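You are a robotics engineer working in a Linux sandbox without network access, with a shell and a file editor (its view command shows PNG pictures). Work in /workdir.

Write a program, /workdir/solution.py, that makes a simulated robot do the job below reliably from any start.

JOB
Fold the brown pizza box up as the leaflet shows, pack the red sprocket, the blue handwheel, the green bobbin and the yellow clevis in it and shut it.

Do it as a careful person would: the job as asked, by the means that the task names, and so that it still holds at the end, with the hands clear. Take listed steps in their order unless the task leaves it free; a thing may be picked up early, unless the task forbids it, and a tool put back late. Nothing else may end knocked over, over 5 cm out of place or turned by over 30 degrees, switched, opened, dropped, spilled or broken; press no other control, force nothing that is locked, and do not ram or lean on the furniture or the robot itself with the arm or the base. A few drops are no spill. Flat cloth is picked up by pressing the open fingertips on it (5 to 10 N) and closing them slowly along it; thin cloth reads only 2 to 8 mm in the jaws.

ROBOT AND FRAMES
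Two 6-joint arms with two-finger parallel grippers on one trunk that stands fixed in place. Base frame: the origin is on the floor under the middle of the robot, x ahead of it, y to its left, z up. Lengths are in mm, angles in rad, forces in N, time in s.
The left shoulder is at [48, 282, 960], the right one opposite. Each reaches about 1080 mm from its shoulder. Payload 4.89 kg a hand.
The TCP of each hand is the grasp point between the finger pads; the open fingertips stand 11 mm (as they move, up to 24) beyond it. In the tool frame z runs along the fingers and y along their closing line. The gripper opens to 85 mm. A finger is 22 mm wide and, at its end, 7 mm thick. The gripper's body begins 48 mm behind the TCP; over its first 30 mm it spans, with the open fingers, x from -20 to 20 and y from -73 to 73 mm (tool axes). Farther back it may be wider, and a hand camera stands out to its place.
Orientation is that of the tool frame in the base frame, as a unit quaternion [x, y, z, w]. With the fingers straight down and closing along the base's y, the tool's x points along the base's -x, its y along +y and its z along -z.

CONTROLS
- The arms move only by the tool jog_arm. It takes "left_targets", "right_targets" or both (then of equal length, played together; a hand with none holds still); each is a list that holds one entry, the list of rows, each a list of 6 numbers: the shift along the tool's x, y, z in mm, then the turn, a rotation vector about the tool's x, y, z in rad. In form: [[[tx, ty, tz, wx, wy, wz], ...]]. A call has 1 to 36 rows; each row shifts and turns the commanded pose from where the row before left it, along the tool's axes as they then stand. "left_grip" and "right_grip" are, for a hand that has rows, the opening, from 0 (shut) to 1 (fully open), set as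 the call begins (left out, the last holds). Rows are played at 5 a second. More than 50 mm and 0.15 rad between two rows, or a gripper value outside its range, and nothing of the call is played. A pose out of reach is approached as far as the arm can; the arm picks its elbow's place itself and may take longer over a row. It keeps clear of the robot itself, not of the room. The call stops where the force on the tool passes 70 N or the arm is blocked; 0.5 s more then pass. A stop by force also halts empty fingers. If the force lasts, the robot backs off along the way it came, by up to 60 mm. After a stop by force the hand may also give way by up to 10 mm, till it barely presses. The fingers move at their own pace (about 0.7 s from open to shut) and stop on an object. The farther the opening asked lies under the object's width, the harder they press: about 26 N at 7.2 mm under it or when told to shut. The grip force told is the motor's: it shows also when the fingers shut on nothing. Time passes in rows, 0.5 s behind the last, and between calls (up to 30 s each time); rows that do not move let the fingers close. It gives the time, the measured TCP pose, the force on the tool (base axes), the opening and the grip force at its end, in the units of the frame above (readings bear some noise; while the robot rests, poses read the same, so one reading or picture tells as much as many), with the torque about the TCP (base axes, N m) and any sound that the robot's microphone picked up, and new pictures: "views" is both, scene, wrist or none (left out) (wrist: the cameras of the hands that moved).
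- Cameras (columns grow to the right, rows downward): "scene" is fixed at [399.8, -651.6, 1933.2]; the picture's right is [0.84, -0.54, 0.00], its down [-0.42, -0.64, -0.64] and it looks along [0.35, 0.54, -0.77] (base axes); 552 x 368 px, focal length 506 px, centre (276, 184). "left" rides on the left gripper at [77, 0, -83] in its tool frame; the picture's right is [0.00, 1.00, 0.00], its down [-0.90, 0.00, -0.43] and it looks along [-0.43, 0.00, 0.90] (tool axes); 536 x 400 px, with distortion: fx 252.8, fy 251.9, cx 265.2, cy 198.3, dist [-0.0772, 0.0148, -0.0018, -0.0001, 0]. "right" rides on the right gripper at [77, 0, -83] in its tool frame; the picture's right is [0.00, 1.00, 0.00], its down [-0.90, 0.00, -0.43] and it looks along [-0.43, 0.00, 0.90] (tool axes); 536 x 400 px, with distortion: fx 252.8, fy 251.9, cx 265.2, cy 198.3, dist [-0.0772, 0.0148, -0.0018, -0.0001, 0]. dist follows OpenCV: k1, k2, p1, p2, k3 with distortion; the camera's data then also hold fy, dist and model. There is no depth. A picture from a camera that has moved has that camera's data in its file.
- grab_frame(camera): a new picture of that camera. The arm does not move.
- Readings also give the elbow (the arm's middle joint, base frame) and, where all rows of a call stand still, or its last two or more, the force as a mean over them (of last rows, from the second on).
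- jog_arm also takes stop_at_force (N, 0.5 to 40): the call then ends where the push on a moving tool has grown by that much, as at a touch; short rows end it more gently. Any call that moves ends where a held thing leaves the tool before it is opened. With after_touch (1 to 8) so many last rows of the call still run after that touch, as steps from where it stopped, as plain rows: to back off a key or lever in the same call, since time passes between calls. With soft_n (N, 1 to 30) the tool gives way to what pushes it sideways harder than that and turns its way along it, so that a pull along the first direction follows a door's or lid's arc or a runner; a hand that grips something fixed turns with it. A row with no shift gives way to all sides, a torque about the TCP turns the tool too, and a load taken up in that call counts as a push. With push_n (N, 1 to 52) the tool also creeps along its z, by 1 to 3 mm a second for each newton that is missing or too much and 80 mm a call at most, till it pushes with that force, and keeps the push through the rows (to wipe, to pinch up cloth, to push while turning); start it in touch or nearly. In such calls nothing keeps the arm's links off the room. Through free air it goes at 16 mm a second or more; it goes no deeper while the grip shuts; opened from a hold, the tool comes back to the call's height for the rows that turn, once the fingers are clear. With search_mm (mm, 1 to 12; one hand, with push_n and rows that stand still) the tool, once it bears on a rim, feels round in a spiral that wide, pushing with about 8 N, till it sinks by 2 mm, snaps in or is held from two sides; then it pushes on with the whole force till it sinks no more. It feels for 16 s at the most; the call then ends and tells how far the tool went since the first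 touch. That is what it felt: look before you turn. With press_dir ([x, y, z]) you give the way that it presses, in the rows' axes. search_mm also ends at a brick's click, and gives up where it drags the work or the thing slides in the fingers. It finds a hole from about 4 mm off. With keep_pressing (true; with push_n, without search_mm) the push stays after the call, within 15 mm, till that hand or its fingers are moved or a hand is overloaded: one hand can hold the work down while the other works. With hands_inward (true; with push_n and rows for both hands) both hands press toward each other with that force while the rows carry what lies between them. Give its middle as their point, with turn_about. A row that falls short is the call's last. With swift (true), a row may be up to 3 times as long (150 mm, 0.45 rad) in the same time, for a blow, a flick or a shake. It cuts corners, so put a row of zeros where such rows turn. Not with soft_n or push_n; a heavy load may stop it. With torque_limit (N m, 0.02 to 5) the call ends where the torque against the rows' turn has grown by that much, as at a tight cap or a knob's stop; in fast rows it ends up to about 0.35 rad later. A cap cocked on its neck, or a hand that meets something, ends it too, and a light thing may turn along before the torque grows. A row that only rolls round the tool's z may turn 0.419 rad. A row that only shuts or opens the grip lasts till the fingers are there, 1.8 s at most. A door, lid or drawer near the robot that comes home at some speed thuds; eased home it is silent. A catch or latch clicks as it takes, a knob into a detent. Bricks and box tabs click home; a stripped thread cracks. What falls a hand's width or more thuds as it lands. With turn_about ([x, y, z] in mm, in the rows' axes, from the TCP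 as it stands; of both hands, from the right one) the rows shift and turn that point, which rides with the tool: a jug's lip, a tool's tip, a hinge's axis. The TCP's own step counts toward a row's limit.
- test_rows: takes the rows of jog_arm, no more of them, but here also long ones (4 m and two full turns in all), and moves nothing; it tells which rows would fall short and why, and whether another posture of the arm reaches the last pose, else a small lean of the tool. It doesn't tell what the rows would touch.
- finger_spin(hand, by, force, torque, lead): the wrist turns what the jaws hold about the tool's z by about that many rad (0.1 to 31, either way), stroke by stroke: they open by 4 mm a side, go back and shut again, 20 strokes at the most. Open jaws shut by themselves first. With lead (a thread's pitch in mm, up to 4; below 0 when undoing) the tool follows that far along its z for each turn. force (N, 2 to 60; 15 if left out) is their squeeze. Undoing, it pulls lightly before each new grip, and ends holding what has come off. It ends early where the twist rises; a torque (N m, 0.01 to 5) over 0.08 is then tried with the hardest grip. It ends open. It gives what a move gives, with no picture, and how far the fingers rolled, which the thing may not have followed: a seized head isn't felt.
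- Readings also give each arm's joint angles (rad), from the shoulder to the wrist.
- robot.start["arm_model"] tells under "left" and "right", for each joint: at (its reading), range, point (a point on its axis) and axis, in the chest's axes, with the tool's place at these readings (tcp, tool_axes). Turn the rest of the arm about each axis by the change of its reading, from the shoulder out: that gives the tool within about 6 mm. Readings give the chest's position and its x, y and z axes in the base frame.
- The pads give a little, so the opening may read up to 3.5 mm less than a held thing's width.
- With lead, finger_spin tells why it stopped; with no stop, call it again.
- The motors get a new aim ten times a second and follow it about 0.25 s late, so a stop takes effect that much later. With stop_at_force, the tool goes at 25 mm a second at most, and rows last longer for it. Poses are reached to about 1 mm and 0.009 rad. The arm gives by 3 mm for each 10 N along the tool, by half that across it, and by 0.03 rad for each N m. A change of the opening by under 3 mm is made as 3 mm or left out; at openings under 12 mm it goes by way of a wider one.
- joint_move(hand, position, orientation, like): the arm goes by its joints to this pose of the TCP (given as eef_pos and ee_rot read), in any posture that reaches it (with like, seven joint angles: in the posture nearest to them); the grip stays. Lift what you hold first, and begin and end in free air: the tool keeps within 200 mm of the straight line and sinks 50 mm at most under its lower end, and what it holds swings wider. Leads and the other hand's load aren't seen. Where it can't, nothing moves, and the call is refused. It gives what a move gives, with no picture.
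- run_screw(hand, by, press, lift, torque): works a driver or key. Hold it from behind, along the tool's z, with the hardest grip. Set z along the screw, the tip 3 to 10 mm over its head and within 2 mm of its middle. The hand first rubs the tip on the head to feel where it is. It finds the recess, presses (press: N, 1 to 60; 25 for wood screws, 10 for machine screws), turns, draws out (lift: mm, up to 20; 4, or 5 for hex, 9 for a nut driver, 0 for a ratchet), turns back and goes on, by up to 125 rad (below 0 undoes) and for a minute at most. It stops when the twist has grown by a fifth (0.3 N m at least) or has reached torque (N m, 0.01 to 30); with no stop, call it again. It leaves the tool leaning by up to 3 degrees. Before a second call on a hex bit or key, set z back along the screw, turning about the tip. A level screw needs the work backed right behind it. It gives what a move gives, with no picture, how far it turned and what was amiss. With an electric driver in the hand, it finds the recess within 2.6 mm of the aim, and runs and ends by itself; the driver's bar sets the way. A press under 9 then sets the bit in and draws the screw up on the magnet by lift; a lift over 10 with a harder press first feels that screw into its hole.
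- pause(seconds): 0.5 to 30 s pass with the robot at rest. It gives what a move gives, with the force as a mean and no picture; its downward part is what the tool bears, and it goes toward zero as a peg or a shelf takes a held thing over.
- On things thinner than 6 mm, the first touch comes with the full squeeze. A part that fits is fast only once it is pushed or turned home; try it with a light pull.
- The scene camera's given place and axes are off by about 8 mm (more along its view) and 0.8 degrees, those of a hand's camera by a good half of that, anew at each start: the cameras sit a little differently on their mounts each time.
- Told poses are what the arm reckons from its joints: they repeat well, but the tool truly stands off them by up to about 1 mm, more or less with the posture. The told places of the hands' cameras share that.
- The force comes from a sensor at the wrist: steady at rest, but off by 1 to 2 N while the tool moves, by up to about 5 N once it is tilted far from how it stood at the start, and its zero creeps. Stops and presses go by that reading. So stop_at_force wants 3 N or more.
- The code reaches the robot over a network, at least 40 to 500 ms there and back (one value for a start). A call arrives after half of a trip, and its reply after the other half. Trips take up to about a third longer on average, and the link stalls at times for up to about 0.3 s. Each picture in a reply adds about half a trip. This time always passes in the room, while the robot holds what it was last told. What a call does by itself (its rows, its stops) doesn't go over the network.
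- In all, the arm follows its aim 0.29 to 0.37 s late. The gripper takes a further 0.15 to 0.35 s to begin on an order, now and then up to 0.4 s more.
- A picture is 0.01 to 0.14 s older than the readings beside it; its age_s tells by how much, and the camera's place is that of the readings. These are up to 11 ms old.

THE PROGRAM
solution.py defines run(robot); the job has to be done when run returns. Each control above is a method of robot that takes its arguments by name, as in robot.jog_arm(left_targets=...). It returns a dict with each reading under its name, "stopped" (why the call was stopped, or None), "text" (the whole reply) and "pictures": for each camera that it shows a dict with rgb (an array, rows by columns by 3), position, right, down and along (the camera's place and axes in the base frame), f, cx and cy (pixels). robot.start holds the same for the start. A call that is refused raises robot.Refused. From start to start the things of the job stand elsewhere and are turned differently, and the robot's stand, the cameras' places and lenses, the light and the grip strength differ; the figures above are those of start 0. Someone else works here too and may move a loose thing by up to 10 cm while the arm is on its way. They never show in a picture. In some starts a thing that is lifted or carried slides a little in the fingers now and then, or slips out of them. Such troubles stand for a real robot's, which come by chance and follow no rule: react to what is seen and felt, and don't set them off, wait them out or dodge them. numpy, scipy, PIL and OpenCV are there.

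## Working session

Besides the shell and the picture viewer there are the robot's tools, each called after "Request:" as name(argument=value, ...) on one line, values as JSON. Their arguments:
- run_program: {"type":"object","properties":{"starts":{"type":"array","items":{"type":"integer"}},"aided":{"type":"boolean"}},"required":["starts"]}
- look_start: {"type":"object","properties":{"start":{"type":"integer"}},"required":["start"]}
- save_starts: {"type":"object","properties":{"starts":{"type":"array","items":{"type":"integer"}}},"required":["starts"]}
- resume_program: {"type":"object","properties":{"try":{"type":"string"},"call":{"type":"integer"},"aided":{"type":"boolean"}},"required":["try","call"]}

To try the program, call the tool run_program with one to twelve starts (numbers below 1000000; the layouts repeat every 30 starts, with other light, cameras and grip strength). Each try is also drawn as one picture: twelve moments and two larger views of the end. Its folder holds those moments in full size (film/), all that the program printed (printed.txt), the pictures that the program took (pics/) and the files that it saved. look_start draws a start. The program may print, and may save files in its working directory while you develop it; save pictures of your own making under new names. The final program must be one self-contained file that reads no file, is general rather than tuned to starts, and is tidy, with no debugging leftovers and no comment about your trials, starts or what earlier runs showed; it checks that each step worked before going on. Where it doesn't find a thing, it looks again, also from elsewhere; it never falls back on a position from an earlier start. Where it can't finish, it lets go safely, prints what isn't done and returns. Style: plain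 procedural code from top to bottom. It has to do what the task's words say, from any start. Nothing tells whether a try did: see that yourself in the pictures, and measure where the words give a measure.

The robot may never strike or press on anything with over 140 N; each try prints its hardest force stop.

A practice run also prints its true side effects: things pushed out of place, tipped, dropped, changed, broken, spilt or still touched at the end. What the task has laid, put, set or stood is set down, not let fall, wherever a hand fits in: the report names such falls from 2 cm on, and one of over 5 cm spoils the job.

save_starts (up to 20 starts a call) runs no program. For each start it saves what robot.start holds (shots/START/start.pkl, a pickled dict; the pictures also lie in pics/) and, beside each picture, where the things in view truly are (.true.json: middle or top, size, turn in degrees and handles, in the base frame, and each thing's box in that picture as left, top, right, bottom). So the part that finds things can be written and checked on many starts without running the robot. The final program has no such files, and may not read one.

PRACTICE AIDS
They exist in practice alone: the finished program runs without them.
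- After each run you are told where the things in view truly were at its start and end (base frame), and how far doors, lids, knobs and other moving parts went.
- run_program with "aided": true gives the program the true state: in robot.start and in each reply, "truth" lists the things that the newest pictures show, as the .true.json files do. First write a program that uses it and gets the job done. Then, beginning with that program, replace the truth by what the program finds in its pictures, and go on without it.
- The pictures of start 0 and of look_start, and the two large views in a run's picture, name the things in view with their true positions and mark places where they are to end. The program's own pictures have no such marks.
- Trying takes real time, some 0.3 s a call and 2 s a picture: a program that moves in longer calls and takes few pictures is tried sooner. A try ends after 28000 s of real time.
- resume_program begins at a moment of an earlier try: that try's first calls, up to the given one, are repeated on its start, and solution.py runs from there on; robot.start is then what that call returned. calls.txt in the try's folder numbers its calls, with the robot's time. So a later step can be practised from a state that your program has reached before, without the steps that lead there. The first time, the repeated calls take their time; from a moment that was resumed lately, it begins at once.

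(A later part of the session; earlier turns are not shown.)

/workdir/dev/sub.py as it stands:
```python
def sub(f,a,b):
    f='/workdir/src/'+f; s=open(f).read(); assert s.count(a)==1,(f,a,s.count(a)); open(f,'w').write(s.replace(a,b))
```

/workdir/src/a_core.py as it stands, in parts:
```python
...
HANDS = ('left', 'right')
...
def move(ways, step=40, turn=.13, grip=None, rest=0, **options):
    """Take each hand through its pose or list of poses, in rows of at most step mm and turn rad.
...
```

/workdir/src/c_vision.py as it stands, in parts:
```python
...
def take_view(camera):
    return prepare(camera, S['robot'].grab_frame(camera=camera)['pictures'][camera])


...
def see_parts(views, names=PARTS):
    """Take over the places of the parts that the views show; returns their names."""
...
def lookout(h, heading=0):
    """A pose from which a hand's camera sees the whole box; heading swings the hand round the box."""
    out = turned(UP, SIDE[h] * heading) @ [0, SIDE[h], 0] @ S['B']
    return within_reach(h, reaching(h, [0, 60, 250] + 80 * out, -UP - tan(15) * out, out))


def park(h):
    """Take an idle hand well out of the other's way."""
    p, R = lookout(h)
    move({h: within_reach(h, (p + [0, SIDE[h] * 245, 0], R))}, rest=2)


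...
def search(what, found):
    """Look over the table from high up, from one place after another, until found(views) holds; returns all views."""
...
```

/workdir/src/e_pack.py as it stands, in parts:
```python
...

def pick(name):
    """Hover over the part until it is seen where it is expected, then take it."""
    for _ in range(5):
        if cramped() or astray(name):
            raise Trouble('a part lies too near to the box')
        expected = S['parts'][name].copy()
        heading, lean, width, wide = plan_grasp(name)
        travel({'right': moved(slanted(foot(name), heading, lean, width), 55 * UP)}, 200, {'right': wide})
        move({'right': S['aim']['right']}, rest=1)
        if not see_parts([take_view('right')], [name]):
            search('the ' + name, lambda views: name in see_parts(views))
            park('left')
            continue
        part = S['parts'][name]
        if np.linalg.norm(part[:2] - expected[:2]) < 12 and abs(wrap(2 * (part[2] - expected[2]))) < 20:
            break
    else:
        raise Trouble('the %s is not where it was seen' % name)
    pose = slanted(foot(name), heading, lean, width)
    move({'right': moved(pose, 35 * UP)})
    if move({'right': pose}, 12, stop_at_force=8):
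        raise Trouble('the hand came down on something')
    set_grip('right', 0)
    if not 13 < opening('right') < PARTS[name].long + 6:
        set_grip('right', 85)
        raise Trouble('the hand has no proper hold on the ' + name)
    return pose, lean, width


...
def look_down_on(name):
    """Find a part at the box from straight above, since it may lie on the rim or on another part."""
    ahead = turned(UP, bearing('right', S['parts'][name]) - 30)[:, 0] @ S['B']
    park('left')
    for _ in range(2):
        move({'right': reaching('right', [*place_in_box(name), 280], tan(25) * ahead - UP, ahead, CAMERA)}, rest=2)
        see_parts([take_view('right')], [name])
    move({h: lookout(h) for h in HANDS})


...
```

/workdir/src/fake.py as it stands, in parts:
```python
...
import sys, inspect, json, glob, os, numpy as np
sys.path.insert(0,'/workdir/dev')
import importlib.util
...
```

```bash
cd /workdir/src; python3 - <<'E'
import sys; sys.path.insert(0,'/workdir/dev')
from sub import sub
sub('e_pack.py','''    """Find a part at the box from straight above, since it may lie on the rim or on another part."""''','''    """Find a part at the box from straight above, since it may lie on the rim or on another part; else look all over."""''')
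sub('e_pack.py','''        see_parts([take_view('right')], [name])
    move({h: lookout(h) for h in HANDS})
''','''        seen = see_parts([take_view('right')], [name])
    move({h: lookout(h) for h in HANDS})
    if not seen:
        search_part(name)
''')
sub('e_pack.py','''            search('the ' + name, lambda views: name in see_parts(views))
            park('left')
''','''            search_part(name)
            park('left')
''')
sub('e_pack.py','''def pick(name):''','''def search_part(name):
    search('the ' + name, lambda views: name in see_parts(views))


def pick(name):''')
E
awk 'length>130' [a-g]_*.py; cat a_core.py; cat d_steps.py
```

```text
"""Fold the pizza box, pack the four parts in it and shut it.

Lengths are in mm, angles in degrees.  The box frame has its origin on the table under the middle of the
box's floor, y toward the lid and z up.  The box is worked on with its lid toward the robot, so that +x is
the left arm's side.  A pose is a pair (position, rotation matrix) in the robot's base frame.
"""
from collections import namedtuple

import cv2
import numpy as np
from scipy.spatial.transform import Rotation

HANDS = ('left', 'right')
SIDE = {'left': 1, 'right': -1}
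OTHER = {'left': 'right', 'right': 'left'}
UP = np.array([0., 0., 1.])
FINGERS_DOWN = np.diag([-1., 1., -1.])
TIP = (0, 0, 24)       # the end of the shut fingers in the tool frame
CAMERA = (77, 0, -83)  # about where a hand's camera sits in it
STRETCH = 785          # the longest comfortable way from shoulder to wrist
S = {}                 # what is known of the robot and the things


class Trouble(Exception):
    """A step did not go as it should."""


# ---------------------------------------------------------------- small geometry

def sin(a):
    return np.sin(np.radians(a))


def cos(a):
    return np.cos(np.radians(a))


def tan(a):
    return np.tan(np.radians(a))


def wrap(a):
    return (a + 180) % 360 - 180


def unit(v):
    return np.array(v, float) / np.linalg.norm(v)


def turned(axis, angle):
    return cv2.Rodrigues(unit(axis) * np.radians(angle))[0]


def frame(z, x):
    """The rotation with this z axis whose x axis is nearest to x."""
    z = unit(z)
    x = unit(x - z * (z @ x))
    return np.column_stack([x, np.cross(z, x), z])


def set_box(x, y, yaw):
    S['c'], S['B'], S['yaw'] = np.array([x, y, S['table']]), turned(UP, yaw), yaw


def world(p):
    return S['c'] + np.array(p, float) @ S['B'].T


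def in_box(p):
    return (np.array(p, float) - S['c']) @ S['B']


# ---------------------------------------------------------------- poses of the hands

def tip_length(width):
    """How far the fingertips stand beyond the TCP at this opening."""
    return 24 - 13 * (width / 85) ** 2.7


def from_shoulder(h, p):
    return np.array([p[0] - 60, p[1] - 420 * SIDE[h], 0])


def bearing(h, p):
    """The heading of the arm's plane when its wrist is at p."""
    d = from_shoulder(h, p)
    return np.degrees(np.arctan2(d[1], d[0]) + SIDE[h] * np.arcsin(min(1, 134 / np.linalg.norm(d))))


def wrist_joints(h, pose):
    """Where the wrist's last and middle joints lie."""
    p, R = pose
    last = p - 242 * R[:, 2]
    return last, last + 100 * unit(np.cross(np.cross(UP, from_shoulder(h, last)), R[:, 2]))


def stretch(h, pose):
    """The distance from the shoulder to the wrist."""
    middle = wrist_joints(h, pose)[1]
    return np.hypot(np.linalg.norm(from_shoulder(h, middle)), middle[2] - 960)


def within_reach(h, pose, *others):
    """The pose, drawn toward the shoulder if it would stretch the arm too far and more than the other poses do."""
    (p, R), most = pose, max([STRETCH + 15] + [stretch(h, other) for other in others])
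    while (excess := stretch(h, (p, R)) - most) > .5:
        p = p - excess * unit(from_shoulder(h, p))
    return p, R


def at(p, z, x, point=TIP):
    """The pose that puts this point of the tool at p, with the tool's axes z and x (all in the box frame)."""
    R = S['B'] @ frame(z, x)
    return world(p) - R @ point, R


def reaching(h, p, z, x, point=TIP, away=None):
    """The same, but with the fingers tilted away from the shoulder as far as the arm's reach demands."""
    if away is None:
        away = unit(from_shoulder(h, world(p))) @ S['B']
    for lean in range(0, 56, 2):
        pose = at(p, unit(z) + tan(lean) * away, x, point)
        if stretch(h, pose) < STRETCH:
            break
    return pose


def moved(pose, d):
    return pose[0] + S['B'] @ d, pose[1]


def shifted(h, d):
    return moved(S['aim'][h], d)


def measured(h):
    r = S['reply']
    return np.array(r[h + '_eef_pos'], float), Rotation.from_quat(r[h + '_ee_rot']).as_matrix()


def fingertip(h, point=TIP):
    p, R = measured(h)
    return p + R @ point


def opening(h):
    return S['reply'][h + '_grip_width']


def lean_and_spin(h, pose):
    """A hand's attitude as a lean (two numbers) and a spin, counted so that the last joint stays in its range."""
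    p, R = pose
    axis = np.cross(-UP, R[:, 2])
    size = np.linalg.norm(axis)
    lean = axis / max(size, 1e-9) * np.arctan2(size, -R[2, 2])
    M = Rotation.from_rotvec(-lean).as_matrix() @ R @ FINGERS_DOWN
    limit = np.radians(180 + bearing(h, p - 242 * R[:, 2]))
    return np.array([lean[0], lean[1], (np.arctan2(M[1, 0], M[0, 0]) - limit) % (2 * np.pi) + limit - 2 * np.pi])


def turning(h, a, b):
    """The attitudes between two poses as a function of 0..1, and the size of the turn in rad."""
    direct = Rotation.from_matrix(a[1].T @ b[1]).as_rotvec()
    first = lean_and_spin(h, a)
    change = lean_and_spin(h, b) - first
    if np.linalg.norm(direct) < .7 and abs(change[2]) < 3:
        return lambda u: a[1] @ Rotation.from_rotvec(direct * u).as_matrix(), np.linalg.norm(direct)

    def attitude(u):
        x, y, spin = first + change * u
        return (Rotation.from_rotvec([x, y, 0]) * Rotation.from_rotvec([0, 0, spin])).as_matrix() @ FINGERS_DOWN
    return attitude, np.hypot(change[0], change[1]) + abs(change[2])


def course(h, a, b, step, turn):
    """The poses between two poses as a function of 0..1, and the number of rows that they need."""
    attitude, size = turning(h, a, b)

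    def pose_at(u):
        return within_reach(h, (a[0] + (b[0] - a[0]) * u, attitude(u)), a, b)
    rows = int(size / turn) + 1
    paces = np.diff([pose_at(u)[0] for u in np.linspace(0, 1, 3 * rows + 1)], axis=0) * 3 * rows
    return pose_at, max(rows, int(np.ceil(np.linalg.norm(paces, axis=1).max() / step - 1e-6)))


# ---------------------------------------------------------------- moving

def note(reply):
    S['reply'] = reply
    S['heard'] += reply.get('heard') or ''
    return reply


def wait(seconds):
    note(S['robot'].pause(seconds=seconds))


def take_stand(hands):
    """Make the hands' aims what they now are, allowing for the give of the arm."""
    for h in hands:
        p, R = measured(h)
        force = np.array(S['reply'][h + '_force'])
        S['aim'][h] = (p - .3 * force * (np.linalg.norm(force) > 2.5), R)


def move(ways, step=40, turn=.13, grip=None, rest=0, **options):
    """Take each hand through its pose or list of poses, in rows of at most step mm and turn rad.

    grip gives openings in mm, rest a number of still rows at the end.  Returns whether a touch ended the move.
    """
    ways = {h: [S['aim'][h]] + (w if isinstance(w, list) else [w]) for h, w in ways.items()}
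    paths = {h: [w[0]] for h, w in ways.items()}
    for i in range(1, max(len(w) for w in ways.values())):
        legs = {h: course(h, w[min(i, len(w)) - 1], w[min(i, len(w) - 1)], step, turn) for h, w in ways.items()}
        n = max(rows for _, rows in legs.values())
        for h, (pose_at, _) in legs.items():
            paths[h] += [pose_at(u) for u in np.arange(1, n + 1) / n]
    for path in paths.values():
        path += [path[-1]] * rest
    done, total = 0, len(path) - 1
    while done < total:
        call = {h + '_grip': min(1., width / 85) for h, width in (grip or {}).items()}
        for h, path in paths.items():
            poses = [S['aim'][h]] + path[done + 1:done + 37]
            call[h + '_targets'] = [[np.r_[R.T @ (q - p), Rotation.from_matrix(R.T @ Q).as_rotvec()].tolist()
                                     for (p, R), (q, Q) in zip(poses, poses[1:])]]
            S['aim'][h] = poses[-1]
        try:
            reply = note(S['robot'].jog_arm(**call, **options))
        except S['robot'].Refused as refusal:
            take_stand(paths)
            raise Trouble('a move was refused: %s' % refusal)
        stop = reply['stopped'] or next((key for key in reply if 'out of reach' in key), '')
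        if stop or 'push_n' in options:
            take_stand(paths)
        if 'as much as was asked' in stop:
            return True
        if 'left the tool' in stop and not S['carrying']:
            done += int(stop.split('row ')[1].split()[0])
            return move({h: path[min(done, total):] for h, path in paths.items()}, 49, .149, grip, **options)
        if stop:
            raise Trouble(stop)
        done += 36
    return False


def raised(h, pose, z):
    """The pose lifted to at least this height, and drawn toward the shoulder if it is then out of reach."""
    return within_reach(h, (np.r_[pose[0][:2], max(z, pose[0][2])], pose[1]), pose)


def travel(goals, height=150, grip=None):
    """Go up to this height over the table, across, and down to the goals."""
    ways = {}
    for h, (q, Q) in goals.items():
        p, R = S['aim'][h]
        z = max(S['table'] + height, min(p[2], q[2]))
        ways[h] = [raised(h, (p, R), z), raised(h, (q, Q), z), (q, Q)]
    move(ways, 45, .145, grip)


def set_grip(h, width):
    move({h: S['aim'][h]}, grip={h: width}, rest=3)


def downward(h):
    return (-UP @ S['aim'][h][1]).tolist()


def touch(h, way, step=40):
    """Move by way (box frame) until the hand meets something."""
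    if not move({h: shifted(h, way)}, step, stop_at_force=4):
        raise Trouble('the %s hand found nothing to touch' % h)


def press(h, force):
    """Come down on what lies under the fingertips and keep pressing on it."""
    touch(h, [0, 0, -40])
    move({h: S['aim'][h]}, rest=3, push_n=force, keep_pressing=True, press_dir=downward(h))


def slide(h, way, force):
    """Press on what the fingertips touch and take it along by way (box frame)."""
    move({h: S['aim'][h]}, rest=3, push_n=force, press_dir=downward(h))
    move({h: shifted(h, way)}, 8, push_n=force, press_dir=downward(h))


def hold_down(h, p, out, back, camera=None, force=25):
    """Hold the box down at p with the shut fingers, leaning outward and back to leave room for the other hand."""
    s = SIDE[h]
    pose = reaching(h, np.add(p, [0, 0, 22]), [-s * tan(out), -tan(back), -1], camera or [s, 0, 0])
    travel({h: pose}, grip={h: 0})
    press(h, force)


def lift(hands, by):
    move({h: raised(h, S['aim'][h], S['aim'][h][0][2] + by) for h in hands}, rest=1)
    take_stand(hands)


# ---------------------------------------------------------------- bringing the blank to the table's edge

def feel_table():
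    """Touch the table's front edge and its top with the right hand, at a free spot between the parts and the blank."""
    def room(y):
        spots = [(x, y) for x in np.arange(520, min(760, nearest + 30), 20)]
        return min([distance_from_blank(p, S['c'], S['yaw']) for p in spots] +
                   [np.linalg.norm(part[:2] - p) - 25 for part in S['parts'].values() for p in spots])
    nearest, S['rightmost'], _ = np.min(list(S['parts'].values()), axis=0)
    y = max(np.arange(S['rightmost'], 120, 10), key=lambda y: min(room(y), 35) - abs(y + 60) / 15)
    toward = S['B'][0]
    travel({'right': (np.array([500, y, S['table'] + 150]), FINGERS_DOWN)}, grip={'right': 0})
    if move({'right': shifted('right', -136 * UP)}, stop_at_force=6):
        raise Trouble('there is no room in front of the table')
    touch('right', toward * 230)
    S['edge'] = fingertip('right')[0] + 11
    S['span'] = (S['edge'] - 60, S['edge'] + 450)
    move({'right': [shifted('right', ahead * toward + up * UP) for ahead, up in ((-15, 0), (-15, 30), (28, 30))]})
    touch('right', -40 * UP, 3)
    S['table'] = fingertip('right')[2]
    set_box(*S['c'][:2], S['yaw'])


def clear_way(places):
    """Whether the blank keeps off the parts at all of these places (x, y, yaw)."""
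    return all(distance_from_blank(part, place, place[2]) > 45 for part in S['parts'].values() for place in places)


def turning_place():
    """The nearest place along the table's edge at which the blank can be turned without meeting a part."""
    x, yaws = S['edge'] + OVERHANG, S['yaw'] + wrap(90 - S['yaw']) * np.linspace(0, 1, 20)
    for y in range(170, 460, 10):
        if clear_way([(x, y, yaw) for yaw in yaws]):
            break
    return x, y


def beside_parts(x, gap=200):
    """A place for the box at this x, as near to the middle between the arms as the parts on the table allow."""
    loose = [part for name, part in S['parts'].items() if from_middle(name) > 95]
    return x, max([170] + [part[1] + gap for part in loose if part[0] < x + gap + 30])


def drag(goal):
    """Slide the box over the table under the left hand's fingertips."""
    way = in_box([*goal, S['table']])
    spot = np.array([0, 68. if S['fold']['flap'] > 30 else 30., 25])
    R = min((reaching('left', p, -UP, -S['B'][0])[1] for p in (spot, spot + way)), key=lambda R: -R[2, 2])
    park('right')
    travel({'left': (world(spot) - R @ TIP, R)}, grip={'left': 0})
    touch('left', [0, 0, -40])
    slide('left', way * 1.05, 14)


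def swing():
    """Turn the blank's lid toward the robot: one hand pins the floor, the other pushes a wing's edge.

    The pushing fingers lean only square to that edge, so that both their leading corners stay on the table.
    """
    turn = wrap(90 - S['yaw'])
    pusher = 'left' if turn > 0 else 'right'
    s, along = SIDE[pusher], {'left': 255, 'right': 285}[pusher]
    toe = (0, -7 * s, 24)

    def spot(angle, x, z=0):
        return turned(UP, angle) @ [s * x, along, z]

    def beside_wing(angle, x, z):
        across, lengthways, _ = turned(UP, angle).T
        return reaching(pusher, spot(angle, x, z), -UP, lengthways, toe, s * across)

    def inside_edge(angle, x):
        return world(spot(angle, x))[0] - S['edge']
    pin = reaching(OTHER[pusher], [0, 0, 25], unit(from_shoulder(OTHER[pusher], S['c'])) @ S['B'] * tan(15) - UP, -S['B'][0])
    travel({OTHER[pusher]: pin, pusher: beside_wing(0, 145, 25)}, grip={h: 0 for h in HANDS})
    press(OTHER[pusher], 8)
    angles, x = np.linspace(0, turn, int(abs(turn) / 2) + 2), 145
    if inside_edge(0, 152) > -18:
        touch(pusher, [0, 0, -45])
        ground = fingertip(pusher, toe)[2]
        move({pusher: S['aim'][pusher]}, rest=3, push_n=10, press_dir=downward(pusher))
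        while len(angles) > 1 and inside_edge(angles[0], 142) > -20:
            level = in_box(S['aim'][pusher][0] + S['aim'][pusher][1] @ toe)[2]
            n = min(len(angles) - 1, int(np.clip((inside_edge(angles[0], 142) + 30) / 11, 1, 6)))
            move({pusher: [beside_wing(a, 125.3, level) for a in angles[:n + 1]]}, 7, push_n=10, press_dir=downward(pusher))
            angles, x = angles[n:], 135
            if fingertip(pusher, toe)[2] > ground + 2.2:
                raise Trouble('the fingers have climbed onto the card')
    keys = [(angles[0], x)] + [(a, 125.3) for a in angles] + [(turn, 145)]
    move({pusher: [beside_wing(*key, -20) for key in keys]}, 15)


# ---------------------------------------------------------------- folding the tray

def buckle_side(h):
    """Push against a flat side's edge and lead it upward, so that the side rises off the table."""
    s, point = SIDE[h], (-11, 0, 20)

    def finger(x, z):
        return at([s * x, 0, z], -UP, [s, 0, 0], point)
    hold_down(OTHER[h], [-s * 25, -10, CARD], 25, 10 if s > 0 else 0, force=35)
    travel({h: finger(150, 12)}, grip={h: 60})
    touch(h, [0, 0, -20], 3)
    level = in_box(fingertip(h, point))[2]
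    lift([h], 4)
    move({h: finger(147, level + .2)}, 2, rest=1)
    if not move({h: finger(130, level + .2)}, 1.5, stop_at_force=5):
        raise Trouble('the finger missed the edge of the side')
    edge = s * in_box(fingertip(h, point))[0]
    arc = [(49 * (1 - cos(a)) + squeeze, 49 * sin(a) * (1 - a / 170))
           for a, squeeze in [(10, 9), (18, 8), (28, 6), (38, 4), (50, 2), (60, 2)]]
    move({h: [finger(edge - way, level + z) for way, z in [(4, .2), (5, 3), (8.5, 3.5)] + arc]}, 1.5)
    move({h: finger(150, 22 + level)}, 6, rest=1)


def fold_side(h):
    """Push a side far past upright and hold it there, so that it springs back to upright."""
    s, point = SIDE[h], (-11, 0, 24)

    def finger(x, z, lean=0):
        return reaching(h, [s * x, -10, z], [-s * sin(lean), 0, -cos(lean)], [s, 0, 0], point)

    def on_side(a):
        lean = np.clip(a - 70, 0, 20)
        gap = 1.5 + 22 * max(0, sin(a - 180 + lean))
        return finger(91.5 + 38 * cos(a) + gap * sin(a), 1.5 + 38 * sin(a) - gap * cos(a), lean)
    hold_down(OTHER[h], [-s * 25, -30, CARD], 25, 10 if s > 0 else 0)
    travel({h: finger(150, 5)}, grip={h: 0})
    move({h: [finger(137, 6), finger(130, 17), finger(120, 27)] + [on_side(a) for a in [*range(60, 146, 10), 146]]}, 6)
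    wait(7)
    move({h: [on_side(a) for a in range(146, 65, -15)] + [finger(118, 45), finger(118, 100)]}, 15)


def fold_ear(side, end):
    """Lead an ear round its crease with a fingertip, far past square, and hold it there."""
    s, e = SIDE[side], 1 if end == 'back' else -1
    h = side if end == 'back' else 'left'

    def on_ear(a, z=10):
        along, out = np.array([-s * sin(a), e * cos(a), 0]), np.array([s * cos(a), e * sin(a), 0])
        return reaching(h, [s * 91.5, e * 93.2, z] + 44 * along + 1.5 * out, -UP - tan(6) * out, e * out, (-11 * e, 0, 24))
    if end == 'back':
        hold_down(OTHER[h], [-s * 25, -30, CARD], 25, 10 if s > 0 else 0)
    else:
        hold_down('right', [-10, 30, CARD], 15, 30)
    travel({h: on_ear(-32)}, grip={h: 0})
    move({h: [on_ear(a) for a in [*range(-20, 146, 10), 146]]}, 8)
    wait(5)
    move({h: [on_ear(a) for a in range(146, 60, -10)] + [on_ear(62), on_ear(62, 80)]}, 15)


def square_sides():
    """Nudge both sides upright again; folding the ears has pulled them outward."""
    def both(x):
        return {h: reaching(h, [SIDE[h] * x, 20, 30], -UP, [SIDE[h], 0, 0], (-11, 0, 20)) for h in HANDS}
    travel(both(130), grip={h: 34 for h in HANDS})
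    move(both(92), 6, rest=8)
    move(both(115), 6)


def raise_front():
    """Tip the blank over the table's edge, get a finger under its front and fold the front wall up."""
    def finger(p):
        return reaching('left', p, [-sin(55), 0, -cos(55)], [-cos(55), 0, sin(55)], (11, 0, 24))

    def under_front(a, r=82):
        along, up = np.array([0, -cos(a), sin(a)]), np.array([0, sin(a), cos(a)])
        return finger([70, -96.5, 1.5] + r * along - up * (1.5 + 17 * cos(a) ** 2 + 7 * sin(a)))
    behind = in_box([S['edge'], S['c'][1], 0])[1] + 113
    travel({'right': at([0, behind, 15], [tan(15), 0, -1], [0, 1, 0]), 'left': finger([115, -165, 23])},
           grip={h: 0 for h in HANDS})
    move({'right': shifted('right', [0, -3, -46])}, 4, rest=2)
    move({'left': shifted('left', [-45, 0, 0])}, 8)
    move({'right': shifted('right', [0, 3, 46])}, 5)
    hold_down('right', [10, 42, CARD], 20, 22, [0, 1, 0])
    move({'left': [under_front(a) for a in range(30, 91, 6)]}, 8)
    wait(5)
    move({'left': [under_front(a) for a in range(90, 39, -10)] + [under_front(40, 120), finger([150, -160, 130])]}, 15)


def knee(front):
    """The crease of the inner wall, with the front wall at this angle."""
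    return np.array([12, -96.5 - 49 * cos(front) - 6.7 * cos(front + 8), 1.5 + 49 * sin(front) + 6.7 * sin(front + 8)])


def pinch(h):
    """Shut the fingers on a panel."""
    set_grip(h, 0)
    if opening(h) < CARD / 2:
        raise Trouble('the %s hand missed the card' % h)


def curl_front():
    """Pinch the inner wall and bend it over toward the tray."""
    def on_inner(front, tilt, r=17):
        along = np.array([0, sin(tilt), cos(tilt)])
        return at(knee(front) + r * along, -along, [1, 0, 0])
    hold_down('right', [-34, 10, CARD], 33, 8)
    front = S['fold']['front']
    outside = [12, -115 - 103.5 * cos(front), min(66, 103.5 * sin(front) - 15)]
    travel({'left': reaching('left', outside, -UP, [1, 0, 0], (0, 42.5, 11))}, grip={'left': 85})
    move({'left': on_inner(90, 0)}, 8)
    pinch('left')
    move({'left': [on_inner(*k) for k in [(80, 3), (70, 7), (60, 15), (54, 25), (52, 38), (52, 52)]]}, 4, .08)
    wait(5)
    move({'left': [on_inner(52, 30), on_inner(54, 10)]}, 6)
    set_grip('left', 45)
    move({'left': on_inner(54, 10, 75)})


def lock_front():
    """Roll the inner wall down into the tray, then press on the wall's top and pinch it until its tabs click."""
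    def hand(p, point=(0, -22.5, 22)):
        return reaching('left', p, -UP, [1, 0, 0], point)

    def on_inner(tilt):
        along, out, extra = np.array([0, sin(tilt), cos(tilt)]), np.array([0, -cos(tilt), sin(tilt)]), 7 * (tilt < 90)
        return hand(knee(86) + (34 + extra) * along + 1.5 * out - [0, extra, 0])

    def astride(width, y, z):
        return hand([12, y, z], (0, max(width, 10) / 2, tip_length(width) - 1))
    hold_down('right', [-34, 10, CARD], 33, 8)
    if S['fold']['top'] + S['fold']['inner'] < 85:
        travel({'left': hand([12, -150, 80])}, grip={'left': 45})
        move({'left': [hand([12, -110, 82]), hand([12, -85, 82]), on_inner(65)]}, 6)
        move({'left': [on_inner(tilt) for tilt in (75, 85, 95, 105, 115, 124)]}, 4)
    else:
        travel({'left': astride(85, -150, 38)}, grip={'left': 85})
        move({'left': [astride(85, -125, 38), astride(85, -99, 45)]}, 4)
        for width, z in ((70, 46), (57, 45), (45, 40)):
            move({'left': astride(width, -100, z)}, 2, grip={'left': width}, rest=1)
    for width, y, z in ((33, -103, 33), (24, -100, 25), (19, -99, 20)):
        move({'left': astride(width, y, z)}, 2, grip={'left': width}, rest=1)
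    lift(['right'], 80)
    travel({'right': reaching('right', [-66, -92, 72], [tan(33), -tan(5), -1], [0, 1, 0])}, 80)
    S['heard'] = ''
    for _ in range(5):
        move({'left': astride(0, -98, 24)}, grip={'left': 0}, rest=5)
        press('right', 40)
        move({'left': astride(0, -98, 12)}, 1.5, rest=5)
        if S['heard'].count('click') > 1:
            break
        move({'left': astride(17, -98, 18)}, grip={'left': 17}, rest=10)
        lift(['right'], 40)
    S['locked'] = 'click' in S['heard']
    set_grip('left', 30)


# ---------------------------------------------------------------- folding the lid

def through(pose_at, keys, step=7):
    """The poses along a line through these sets of angles."""
    poses = []
    for a, b in zip(np.array(keys, float), np.array(keys[1:], float)):
        n = int(max(np.abs(b - a).max(), abs((b - a).sum())) / step) + 1
        poses += [pose_at(*(a + (b - a) * u)) for u in np.arange(1, n + 1) / n]
    return poses


def raise_back():
    """Lift the overhanging lid from below until the back wall stands."""
    def under_lid(a, x=107, r=118, lower=0):
        along, up = np.array([0, cos(a), sin(a)]), np.array([0, -sin(a), cos(a)])
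        p = [x, 96.5, 1.5] + r * along - up * (1.5 + lower + 17 * cos(a) ** 2 + 7 * sin(a))
        return at(p, [-sin(48), 0, -cos(48)], [-cos(48), 0, sin(48)], (11, 0, 24))
    hold_down('right', [0, -25, CARD], 25, 0)
    travel({'left': under_lid(-4, 150, lower=10)}, grip={'left': 0})
    move({'left': [under_lid(-4, lower=10)] + [under_lid(a) for a in range(0, 91, 6)]}, 12)
    wait(4)
    move({'left': [under_lid(a) for a in range(90, 19, -10)] + [under_lid(18, 160)]}, 20)


def fold_by_pinch(h, name, spot, out, camera, bent, rest):
    """Pinch a panel at spot, coming from the direction out (both on the flat blank), and bend it far past square.

    bent and rest are the angles of back wall, lid and this panel at the height of the bend and when it is let go.
    """
    def holding(back, lid, angle, away=0):
        R, t = folded({'back': back, 'lid': lid, name: angle})[name]
        return at(R @ (np.array([*spot, CARD / 2]) + away * np.array([*out, 0])) + t, -R @ [*out, 0], R @ [*camera, 0])
    now = (S['fold']['back'], S['fold']['lid'], max(S['fold'][name], -8))
    hold_down(OTHER[h], [0, -26, CARD], 25, 0)
    travel({h: holding(*now, 55)}, 260, {h: 85})
    move({h: holding(*now, -7)}, 15)
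    move({h: holding(*now)}, grip={h: 25}, rest=2)
    pinch(h)
    move({h: through(holding, [now, bent])}, 25)
    wait(6)
    move({h: through(holding, [bent, rest])}, 25)
    set_grip(h, 25)
    move({h: holding(*rest, 75)}, 20)


def fold_wing(h):
    s = SIDE[h]
    fold_by_pinch(h, h + ' wing', (s * 106, 255), (s * cos(38), sin(38)), (-s, 0), (40, 8, 118), (38, 3, 70))


def fold_flap():
    fold_by_pinch('right', 'flap', (-20, 345), (-sin(25), cos(25)), (-1, 0), (24, 2, 118), (32, 2, 68))
```

```bash
cd /workdir/src; ./mk.sh; cat mk.sh; (timeout 500 python3 fake.py 25 18 2>&1 | tail -12); ./mk.sh z_log.py; python3 -m pyflakes ../solution.py 2>&1 | head; wc ../solution.py
```

```text
#!/bin/bash
cd /workdir/src; cat [a-g]_*.py "$@" > ../solution.py
== start 25 edge 584 box [745 170] rows 3131
== start 18 edge 584 box [745 170] rows 3198
python3.13: No module named pyflakes
 1444  8809 65492 ../solution.py
```

Request:
run_program(starts=[1062,1098,1135,1166,1180,1206,1250,1284,1307,1320,1361,1389])

```text
start 1062: the program ran to its end; ended at 1140 s after 399 calls; force stops 0; side effects: none; picture: runs/057_start1062/film.png
truly, at the start (base frame, mm): brown pizza box middle [796.0, 249.0, 741.0], turned -28.0 degrees; red sprocket middle [941.0, -323.0, 750.0], turned -3.0 degrees; brown pizza box inside top [797.0, 251.0, 743.0], turned -28.0 degrees; blue handwheel middle [822.0, -314.0, 751.0], turned 138.0 degrees; green bobbin middle [753.0, -211.0, 752.0], turned 141.0 degrees; yellow clevis middle [957.0, -217.0, 750.0], turned 93.0 degrees; brown pizza box left front ear middle [636.0, 196.0, 741.0], turned to -0.0 degrees (shut 90.0, open 0.0); brown pizza box inner wall middle [713.0, 94.0, 741.0], turned to 0.0 degrees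 (shut 90.0, open 0.0); brown pizza box wall top middle [726.0, 118.0, 741.0], turned to -0.0 degrees (shut 90.0, open 0.0); brown pizza box front wall middle [739.0, 142.0, 741.0], turned to -0.0 degrees (shut 90.0, open 0.0); brown pizza box left side middle [694.0, 304.0, 741.0], turned to 0.0 degrees (shut 90.0, open 0.0)
truly, at the end (base frame, mm): brown pizza box lid middle [758.0, 170.0, 790.0], turned to 90.3 degrees (shut 90.0, open 0.0); brown pizza box left lid wing middle [760.0, 82.0, 771.0], turned to 87.8 degrees (shut 90.0, open 0.0); brown pizza box right lid wing middle [763.0, 257.0, 771.0], turned to 87.8 degrees (shut 90.0, open 0.0); brown pizza box left side middle [762.0, 78.0, 766.0], turned to 89.5 degrees (shut 90.0, open 0.0); brown pizza box right side middle [765.0, 261.0, 766.0], turned to 89.5 degrees (shut 90.0, open 0.0); brown pizza box back wall middle [667.0, 171.0, 766.0], turned to 89.7 degrees (shut 90.0, open 0.0); brown pizza box wall top middle [857.0, 168.0, 790.0], turned to 92.8 degrees (shut 90.0, open 0.0); brown pizza box lid flap middle [850.0, 168.0, 770.0], turned to 89.7 degrees (shut 90.0, open 0.0); brown pizza box inner wall middle [853.0, 168.0, 766.0], turned to 86.4 degrees (shut 90.0, open 0.0); brown pizza box front wall middle [860.0, 168.0, 766.0], turned to 89.4 degrees (shut 90.0, open 0.0)
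truly, parts that move: brown pizza box left front ear turns from 90 (shut) to 0 (open) degrees: -0 at the start, -8.4 to 144.9 on the way, 89.6 at the end; brown pizza box inner wall turns from 90 (shut) to 0 (open) degrees: 0 at the start, -0.6 to 124 on the way, 86.4 at the end; brown pizza box wall top turns from 90 (shut) to 0 (open) degrees: -0 at the start, -0 to 94.4 on the way, 92.8 at the end; brown pizza box front wall turns from 90 (shut) to 0 (open) degrees: -0 at the start, -0 to 90.6 on the way, 89.4 at the end; brown pizza box left side turns from 90 (shut) to 0 (open) degrees: 0 at the start, 0 to 138.6 on the way, 89.5 at the end; brown pizza box left back ear turns from 90 (shut) to 0 (open) degrees: 0 at the start, -8.4 to 142.7 on the way, 89.6 at the end; brown pizza box back wall turns from 90 (shut) to 0 (open) degrees: -0 at the start, -3.5 to 90.5 on the way, 89.7 at the end; brown pizza box left lid wing turns from 90 (shut) to 0 (open) degrees: 0 at the start, -0.2 to 117.3 on the way, 87.8 at the end
The box is folded, packed and shut.

start 1098: the program ran to its end; ended at 1098 s after 420 calls; force stops 0; side effects: none; picture: runs/057_start1098/film.png
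truly, at the start (base frame, mm): brown pizza box middle [827.0, 311.0, 741.0], turned -9.0 degrees; red sprocket middle [687.0, -186.0, 750.0], turned 139.0 degrees; brown pizza box inside top [828.0, 312.0, 743.0], turned -9.0 degrees; blue handwheel middle [776.0, -342.0, 751.0], turned 175.0 degrees; green bobbin middle [825.0, -182.0, 752.0], turned -148.0 degrees; yellow clevis middle [794.0, -252.0, 750.0], turned 53.0 degrees; brown pizza box left front ear middle [693.0, 209.0, 741.0], turned to -0.0 degrees (shut 90.0, open 0.0); brown pizza box left side middle [713.0, 330.0, 741.0], turned to 0.0 degrees (shut 90.0, open 0.0); brown pizza box front wall middle [807.0, 191.0, 741.0], turned to -0.0 degrees (shut 90.0, open 0.0); brown pizza box wall top middle [803.0, 164.0, 741.0], turned to -0.0 degrees (shut 90.0, open 0.0); brown pizza box inner wall middle [798.0, 137.0, 741.0], turned to 0.0 degrees (shut 90.0, open 0.0); brown pizza box left back ear middle [733.0, 449.0, 741.0], turned to 0.0 degrees (shut 90.0, open 0.0); brown pizza box back wall middle [847.0, 430.0, 741.0], turned to -0.0 degrees (shut 90.0, open 0.0); brown pizza box right front ear middle [922.0, 171.0, 741.0], turned to -0.0 degrees (shut 90.0, open 0.0)
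truly, at the end (base frame, mm): brown pizza box lid middle [744.0, 171.0, 790.0], turned to 90.6 degrees (shut 90.0, open 0.0); brown pizza box right lid wing middle [747.0, 259.0, 771.0], turned to 87.8 degrees (shut 90.0, open 0.0); brown pizza box left lid wing middle [748.0, 83.0, 771.0], turned to 87.8 degrees (shut 90.0, open 0.0); brown pizza box right side middle [749.0, 263.0, 766.0], turned to 89.4 degrees (shut 90.0, open 0.0); brown pizza box left side middle [750.0, 79.0, 766.0], turned to 89.4 degrees (shut 90.0, open 0.0); brown pizza box back wall middle [653.0, 170.0, 766.0], turned to 89.4 degrees (shut 90.0, open 0.0); brown pizza box wall top middle [843.0, 171.0, 790.0], turned to 92.0 degrees (shut 90.0, open 0.0); brown pizza box lid flap middle [836.0, 171.0, 770.0], turned to 89.4 degrees (shut 90.0, open 0.0); brown pizza box inner wall middle [839.0, 171.0, 766.0], turned to 87.1 degrees (shut 90.0, open 0.0); brown pizza box front wall middle [847.0, 171.0, 766.0], turned to 89.4 degrees (shut 90.0, open 0.0)
truly, parts that move: brown pizza box left front ear turns from 90 (shut) to 0 (open) degrees: -0 at the start, -8.4 to 145.7 on the way, 89.6 at the end; brown pizza box left side turns from 90 (shut) to 0 (open) degrees: 0 at the start, 0 to 138.6 on the way, 89.4 at the end; brown pizza box front wall turns from 90 (shut) to 0 (open) degrees: -0 at the start, -0 to 91 on the way, 89.4 at the end; brown pizza box wall top turns from 90 (shut) to 0 (open) degrees: -0 at the start, -0 to 95 on the way, 92 at the end; brown pizza box inner wall turns from 90 (shut) to 0 (open) degrees: 0 at the start, -0.6 to 124.2 on the way, 87.1 at the end; brown pizza box left back ear turns from 90 (shut) to 0 (open) degrees: 0 at the start, -8.4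 to 142 on the way, 89.6 at the end; brown pizza box back wall turns from 90 (shut) to 0 (open) degrees: -0 at the start, -3.5 to 90.5 on the way, 89.4 at the end; brown pizza box right front ear turns from 90 (shut) to 0 (open) degrees: -0 at the start, -11.2 to 142.9 on the way, 89.6 at the end
The box is folded, packed and shut.

start 1135: the program ran to its end; ended at 1098 s after 398 calls; force stops 0; side effects: none; picture: runs/057_start1135/film.png
truly, at the start (base frame, mm): brown pizza box middle [777.0, 298.0, 741.0], turned 29.0 degrees; red sprocket middle [630.0, -98.0, 750.0], turned -64.0 degrees; brown pizza box inside top [776.0, 300.0, 743.0], turned 29.0 degrees; blue handwheel middle [871.0, -238.0, 751.0], turned 61.0 degrees; green bobbin middle [740.0, -199.0, 752.0], turned 65.0 degrees; yellow clevis middle [873.0, -160.0, 750.0], turned -7.0 degrees; brown pizza box left side middle [675.0, 241.0, 741.0], turned to 0.0 degrees (shut 90.0, open 0.0); brown pizza box left back ear middle [616.0, 347.0, 741.0], turned to 0.0 degrees (shut 90.0, open 0.0); brown pizza box left front ear middle [735.0, 135.0, 741.0], turned to -0.0 degrees (shut 90.0, open 0.0); brown pizza box left lid wing middle [566.0, 456.0, 741.0], turned to 0.0 degrees (shut 90.0, open 0.0); brown pizza box back wall middle [717.0, 404.0, 741.0], turned to -0.0 degrees (shut 90.0, open 0.0); brown pizza box lid middle [660.0, 505.0, 741.0], turned to -0.0 degrees (shut 90.0, open 0.0); brown pizza box front wall middle [836.0, 192.0, 741.0], turned to -0.0 degrees (shut 90.0, open 0.0); brown pizza box wall top middle [850.0, 168.0, 741.0], turned to -0.0 degrees (shut 90.0, open 0.0)
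truly, at the end (base frame, mm): brown pizza box lid middle [745.0, 172.0, 790.0], turned to 90.8 degrees (shut 90.0, open 0.0); brown pizza box left lid wing middle [750.0, 84.0, 771.0], turned to 87.8 degrees (shut 90.0, open 0.0); brown pizza box right lid wing middle [745.0, 260.0, 771.0], turned to 87.8 degrees (shut 90.0, open 0.0); brown pizza box left side middle [753.0, 80.0, 766.0], turned to 89.5 degrees (shut 90.0, open 0.0); brown pizza box right side middle [748.0, 264.0, 766.0], turned to 89.5 degrees (shut 90.0, open 0.0); brown pizza box back wall middle [653.0, 169.0, 766.0], turned to 89.3 degrees (shut 90.0, open 0.0); brown pizza box wall top middle [844.0, 175.0, 790.0], turned to 92.6 degrees (shut 90.0, open 0.0); brown pizza box lid flap middle [836.0, 175.0, 770.0], turned to 89.2 degrees (shut 90.0, open 0.0); brown pizza box inner wall middle [840.0, 175.0, 766.0], turned to 86.6 degrees (shut 90.0, open 0.0); brown pizza box front wall middle [847.0, 175.0, 766.0], turned to 89.4 degrees (shut 90.0, open 0.0)
truly, parts that move: brown pizza box left side turns from 90 (shut) to 0 (open) degrees: 0 at the start, 0 to 139.5 on the way, 89.5 at the end; brown pizza box left back ear turns from 90 (shut) to 0 (open) degrees: 0 at the start, -10.2 to 143.5 on the way, 89.5 at the end; brown pizza box left front ear turns from 90 (shut) to 0 (open) degrees: -0 at the start, -10.2 to 142 on the way, 89.6 at the end; brown pizza box left lid wing turns from 90 (shut) to 0 (open) degrees: 0 at the start, 0 to 117.8 on the way, 87.8 at the end; brown pizza box back wall turns from 90 (shut) to 0 (open) degrees: -0 at the start, -3.6 to 90.5 on the way, 89.3 at the end; brown pizza box lid turns from 90 (shut) to 0 (open) degrees: -0 at the start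, -7.8 to 90.8 on the way, 90.8 at the end; brown pizza box front wall turns from 90 (shut) to 0 (open) degrees: -0 at the start, -0 to 90.6 on the way, 89.4 at the end; brown pizza box wall top turns from 90 (shut) to 0 (open) degrees: -0 at the start, -0 to 94 on the way, 92.6 at the end
The box is folded, packed and shut.

start 1166: the program ran to its end; ended at 1010 s after 400 calls; force stops 0; side effects: none; picture: runs/057_start1166/film.png
truly, at the start (base frame, mm): brown pizza box middle [744.0, 269.0, 741.0], turned 14.0 degrees; red sprocket middle [685.0, -93.0, 750.0], turned -54.0 degrees; brown pizza box inside top [743.0, 271.0, 743.0], turned 14.0 degrees; blue handwheel middle [635.0, -197.0, 751.0], turned -11.0 degrees; green bobbin middle [822.0, -99.0, 752.0], turned 92.0 degrees; yellow clevis middle [939.0, -157.0, 750.0], turned -159.0 degrees; brown pizza box left side middle [631.0, 240.0, 741.0], turned to 0.0 degrees (shut 90.0, open 0.0); brown pizza box left back ear middle [601.0, 357.0, 741.0], turned to 0.0 degrees (shut 90.0, open 0.0); brown pizza box left front ear middle [662.0, 122.0, 741.0], turned to -0.0 degrees (shut 90.0, open 0.0); brown pizza box back wall middle [713.0, 387.0, 741.0], turned to -0.0 degrees (shut 90.0, open 0.0); brown pizza box front wall middle [774.0, 152.0, 741.0], turned to -0.0 degrees (shut 90.0, open 0.0); brown pizza box wall top middle [781.0, 125.0, 741.0], turned to -0.0 degrees (shut 90.0, open 0.0); brown pizza box left lid wing middle [581.0, 476.0, 741.0], turned to 0.0 degrees (shut 90.0, open 0.0); brown pizza box inner wall middle [788.0, 98.0, 741.0], turned to 0.0 degrees (shut 90.0, open 0.0); brown pizza box lid middle [684.0, 499.0, 741.0], turned to -0.0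 degrees (shut 90.0, open 0.0); brown pizza box right side middle [856.0, 298.0, 741.0], turned to 0.0 degrees (shut 90.0, open 0.0)
truly, at the end (base frame, mm): brown pizza box lid middle [753.0, 174.0, 790.0], turned to 89.7 degrees (shut 90.0, open 0.0); brown pizza box right lid wing middle [756.0, 262.0, 771.0], turned to 87.7 degrees (shut 90.0, open 0.0); brown pizza box left lid wing middle [757.0, 87.0, 771.0], turned to 87.7 degrees (shut 90.0, open 0.0); brown pizza box right side middle [757.0, 266.0, 766.0], turned to 89.2 degrees (shut 90.0, open 0.0); brown pizza box left side middle [758.0, 83.0, 766.0], turned to 89.2 degrees (shut 90.0, open 0.0); brown pizza box back wall middle [661.0, 174.0, 766.0], turned to 90.3 degrees (shut 90.0, open 0.0); brown pizza box wall top middle [851.0, 175.0, 790.0], turned to 90.6 degrees (shut 90.0, open 0.0); brown pizza box lid flap middle [844.0, 175.0, 770.0], turned to 90.5 degrees (shut 90.0, open 0.0); brown pizza box inner wall middle [847.0, 175.0, 766.0], turned to 88.6 degrees (shut 90.0, open 0.0); brown pizza box front wall middle [855.0, 175.0, 766.0], turned to 89.4 degrees (shut 90.0, open 0.0)
truly, parts that move: brown pizza box left side turns from 90 (shut) to 0 (open) degrees: 0 at the start, 0 to 139.5 on the way, 89.2 at the end; brown pizza box left back ear turns from 90 (shut) to 0 (open) degrees: 0 at the start, -10.4 to 142.2 on the way, 89.8 at the end; brown pizza box left front ear turns from 90 (shut) to 0 (open) degrees: -0 at the start, -10.4 to 143.8 on the way, 89.6 at the end; brown pizza box back wall turns from 90 (shut) to 0 (open) degrees: -0 at the start, -3.5 to 90.5 on the way, 90.3 at the end; brown pizza box front wall turns from 90 (shut) to 0 (open) degrees: -0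 at the start, -0 to 90.9 on the way, 89.4 at the end; brown pizza box wall top turns from 90 (shut) to 0 (open) degrees: -0 at the start, -0 to 92.1 on the way, 90.6 at the end; brown pizza box left lid wing turns from 90 (shut) to 0 (open) degrees: 0 at the start, -0.4 to 117.7 on the way, 87.7 at the end; brown pizza box inner wall turns from 90 (shut) to 0 (open) degrees: 0 at the start, -0.6 to 122.9 on the way, 88.6 at the end
The box is folded, packed and shut.

start 1180: the program ran to its end; ended at 1112 s after 391 calls; force stops 0; side effects: none; picture: runs/057_start1180/film.png
truly, at the start (base frame, mm): brown pizza box middle [816.0, 100.0, 741.0], turned 180.0 degrees; red sprocket middle [877.0, -410.0, 750.0], turned -4.0 degrees; brown pizza box inside top [816.0, 98.0, 743.0], turned 180.0 degrees; blue handwheel middle [683.0, -230.0, 751.0], turned 59.0 degrees; green bobbin middle [699.0, -351.0, 752.0], turned 3.0 degrees; yellow clevis middle [973.0, -253.0, 750.0], turned 87.0 degrees; brown pizza box right side middle [700.0, 100.0, 741.0], turned to 0.0 degrees (shut 90.0, open 0.0); brown pizza box right back ear middle [700.0, -21.0, 741.0], turned to 0.0 degrees (shut 90.0, open 0.0); brown pizza box right front ear middle [700.0, 222.0, 741.0], turned to -0.0 degrees (shut 90.0, open 0.0); brown pizza box right lid wing middle [710.0, -141.0, 741.0], turned to 0.0 degrees (shut 90.0, open 0.0); brown pizza box back wall middle [816.0, -22.0, 741.0], turned to -0.0 degrees (shut 90.0, open 0.0); far box printer door middle [735.0, -825.0, 1158.0], turned to 0.0 degrees (shut 0.0, open 110.0); brown pizza box front wall middle [816.0, 221.0, 741.0], turned to -0.0 degrees (shut 90.0, open 0.0); brown pizza box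 lid flap middle [816.0, -249.0, 741.0], turned to 0.0 degrees (shut 90.0, open 0.0); brown pizza box wall top middle [816.0, 249.0, 741.0], turned to -0.0 degrees (shut 90.0, open 0.0); brown pizza box lid middle [816.0, -138.0, 741.0], turned to 0.0 degrees (shut 90.0, open 0.0)
truly, at the end (base frame, mm): brown pizza box lid middle [763.0, 174.0, 790.0], turned to 90.9 degrees (shut 90.0, open 0.0); brown pizza box left lid wing middle [768.0, 87.0, 771.0], turned to 87.8 degrees (shut 90.0, open 0.0); brown pizza box right lid wing middle [764.0, 262.0, 771.0], turned to 87.8 degrees (shut 90.0, open 0.0); brown pizza box left side middle [771.0, 83.0, 766.0], turned to 89.4 degrees (shut 90.0, open 0.0); brown pizza box right side middle [766.0, 266.0, 766.0], turned to 89.4 degrees (shut 90.0, open 0.0); brown pizza box back wall middle [671.0, 172.0, 766.0], turned to 89.1 degrees (shut 90.0, open 0.0); brown pizza box wall top middle [862.0, 177.0, 790.0], turned to 92.0 degrees (shut 90.0, open 0.0); brown pizza box lid flap middle [854.0, 177.0, 770.0], turned to 89.0 degrees (shut 90.0, open 0.0); brown pizza box inner wall middle [858.0, 177.0, 766.0], turned to 87.1 degrees (shut 90.0, open 0.0); brown pizza box front wall middle [865.0, 177.0, 766.0], turned to 89.4 degrees (shut 90.0, open 0.0); box leaflet middle [1078.0, 441.0, 873.0], turned -83.0 degrees
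truly, parts that move: brown pizza box right side turns from 90 (shut) to 0 (open) degrees: 0 at the start, 0 to 136.9 on the way, 89.4 at the end; brown pizza box right back ear turns from 90 (shut) to 0 (open) degrees: 0 at the start, -4.9 to 143.7 on the way, 89.5 at the end; brown pizza box right front ear turns from 90 (shut) to 0 (open) degrees: -0 at the start, -5 to 146 on the way, 89.6 at the end; brown pizza box right lid wing turns from 90 (shut) to 0 (open) degrees: 0 at the start, 0 to 117.7 on the way, 87.8 at the end; brown pizza box back wall turns from 90 (shut) to 0 (open) degrees: -0 at the start, -3.5 to 90.5 on the way, 89.1 at the end; far box printer door turns from 0 (shut) to 110 (open) degrees: 0 at the start, 0 to 0 on the way, 0 at the end; brown pizza box front wall turns from 90 (shut) to 0 (open) degrees: -0 at the start, -0 to 90.6 on the way, 89.4 at the end; brown pizza box lid flap turns from 90 (shut) to 0 (open) degrees: 0 at the start, -0.2 to 117.6 on the way, 89 at the end
The box is folded, packed and shut.

start 1206: the program ran to its end; ended at 1046 s after 407 calls; force stops 0; side effects: none; picture: runs/057_start1206/film.png
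truly, at the start (base frame, mm): brown pizza box middle [853.0, 205.0, 741.0], turned 161.0 degrees; red sprocket middle [950.0, -266.0, 750.0], turned 89.0 degrees; brown pizza box inside top [852.0, 204.0, 743.0], turned 161.0 degrees; blue handwheel middle [684.0, -207.0, 751.0], turned 22.0 degrees; green bobbin middle [722.0, -370.0, 752.0], turned 0.0 degrees; yellow clevis middle [887.0, -184.0, 750.0], turned -121.0 degrees; brown pizza box right back ear middle [703.0, 130.0, 741.0], turned to 0.0 degrees (shut 90.0, open 0.0); brown pizza box right lid wing middle [673.0, 14.0, 741.0], turned to 0.0 degrees (shut 90.0, open 0.0); brown pizza box right side middle [743.0, 244.0, 741.0], turned to 0.0 degrees (shut 90.0, open 0.0); brown pizza box back wall middle [812.0, 91.0, 741.0], turned to -0.0 degrees (shut 90.0, open 0.0); brown pizza box lid middle [774.0, -18.0, 741.0], turned to 0.0 degrees (shut 90.0, open 0.0); brown pizza box lid flap middle [737.0, -124.0, 741.0], turned to 0.0 degrees (shut 90.0, open 0.0); brown pizza box right front ear middle [784.0, 359.0, 741.0], turned to -0.0 degrees (shut 90.0, open 0.0); brown pizza box left lid wing middle [873.0, -57.0, 741.0], turned to 0.0 degrees (shut 90.0, open 0.0)
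truly, at the end (base frame, mm): brown pizza box lid middle [747.0, 172.0, 790.0], turned to 91.1 degrees (shut 90.0, open 0.0); brown pizza box right lid wing middle [749.0, 259.0, 771.0], turned to 87.8 degrees (shut 90.0, open 0.0); brown pizza box left lid wing middle [752.0, 84.0, 771.0], turned to 87.8 degrees (shut 90.0, open 0.0); brown pizza box right side middle [752.0, 263.0, 766.0], turned to 89.3 degrees (shut 90.0, open 0.0); brown pizza box left side middle [754.0, 80.0, 766.0], turned to 89.3 degrees (shut 90.0, open 0.0); brown pizza box back wall middle [656.0, 170.0, 766.0], turned to 89.0 degrees (shut 90.0, open 0.0); brown pizza box wall top middle [846.0, 173.0, 790.0], turned to 91.6 degrees (shut 90.0, open 0.0); brown pizza box lid flap middle [839.0, 173.0, 770.0], turned to 88.9 degrees (shut 90.0, open 0.0); brown pizza box inner wall middle [843.0, 173.0, 766.0], turned to 87.6 degrees (shut 90.0, open 0.0); brown pizza box front wall middle [850.0, 173.0, 766.0], turned to 89.4 degrees (shut 90.0, open 0.0)
truly, parts that move: brown pizza box right back ear turns from 90 (shut) to 0 (open) degrees: 0 at the start, -8.6 to 142.4 on the way, 89.5 at the end; brown pizza box right lid wing turns from 90 (shut) to 0 (open) degrees: 0 at the start, 0 to 117.7 on the way, 87.8 at the end; brown pizza box right side turns from 90 (shut) to 0 (open) degrees: 0 at the start, 0 to 138.7 on the way, 89.3 at the end; brown pizza box back wall turns from 90 (shut) to 0 (open) degrees: -0 at the start, -3.5 to 90.5 on the way, 89 at the end; brown pizza box lid turns from 90 (shut) to 0 (open) degrees: 0 at the start, -9.9 to 91.1 on the way, 91.1 at the end; brown pizza box lid flap turns from 90 (shut) to 0 (open) degrees: 0 at the start, 0 to 117.9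 on the way, 88.9 at the end; brown pizza box right front ear turns from 90 (shut) to 0 (open) degrees: -0 at the start, -8.6 to 145.2 on the way, 89.6 at the end; brown pizza box left lid wing turns from 90 (shut) to 0 (open) degrees: 0 at the start, -0.3 to 118.1 on the way, 87.8 at the end
The box is folded, packed and shut.

start 1250: the program ran to its end; ended at 1006 s after 393 calls; force stops 0; side effects: none; picture: runs/057_start1250/film.png
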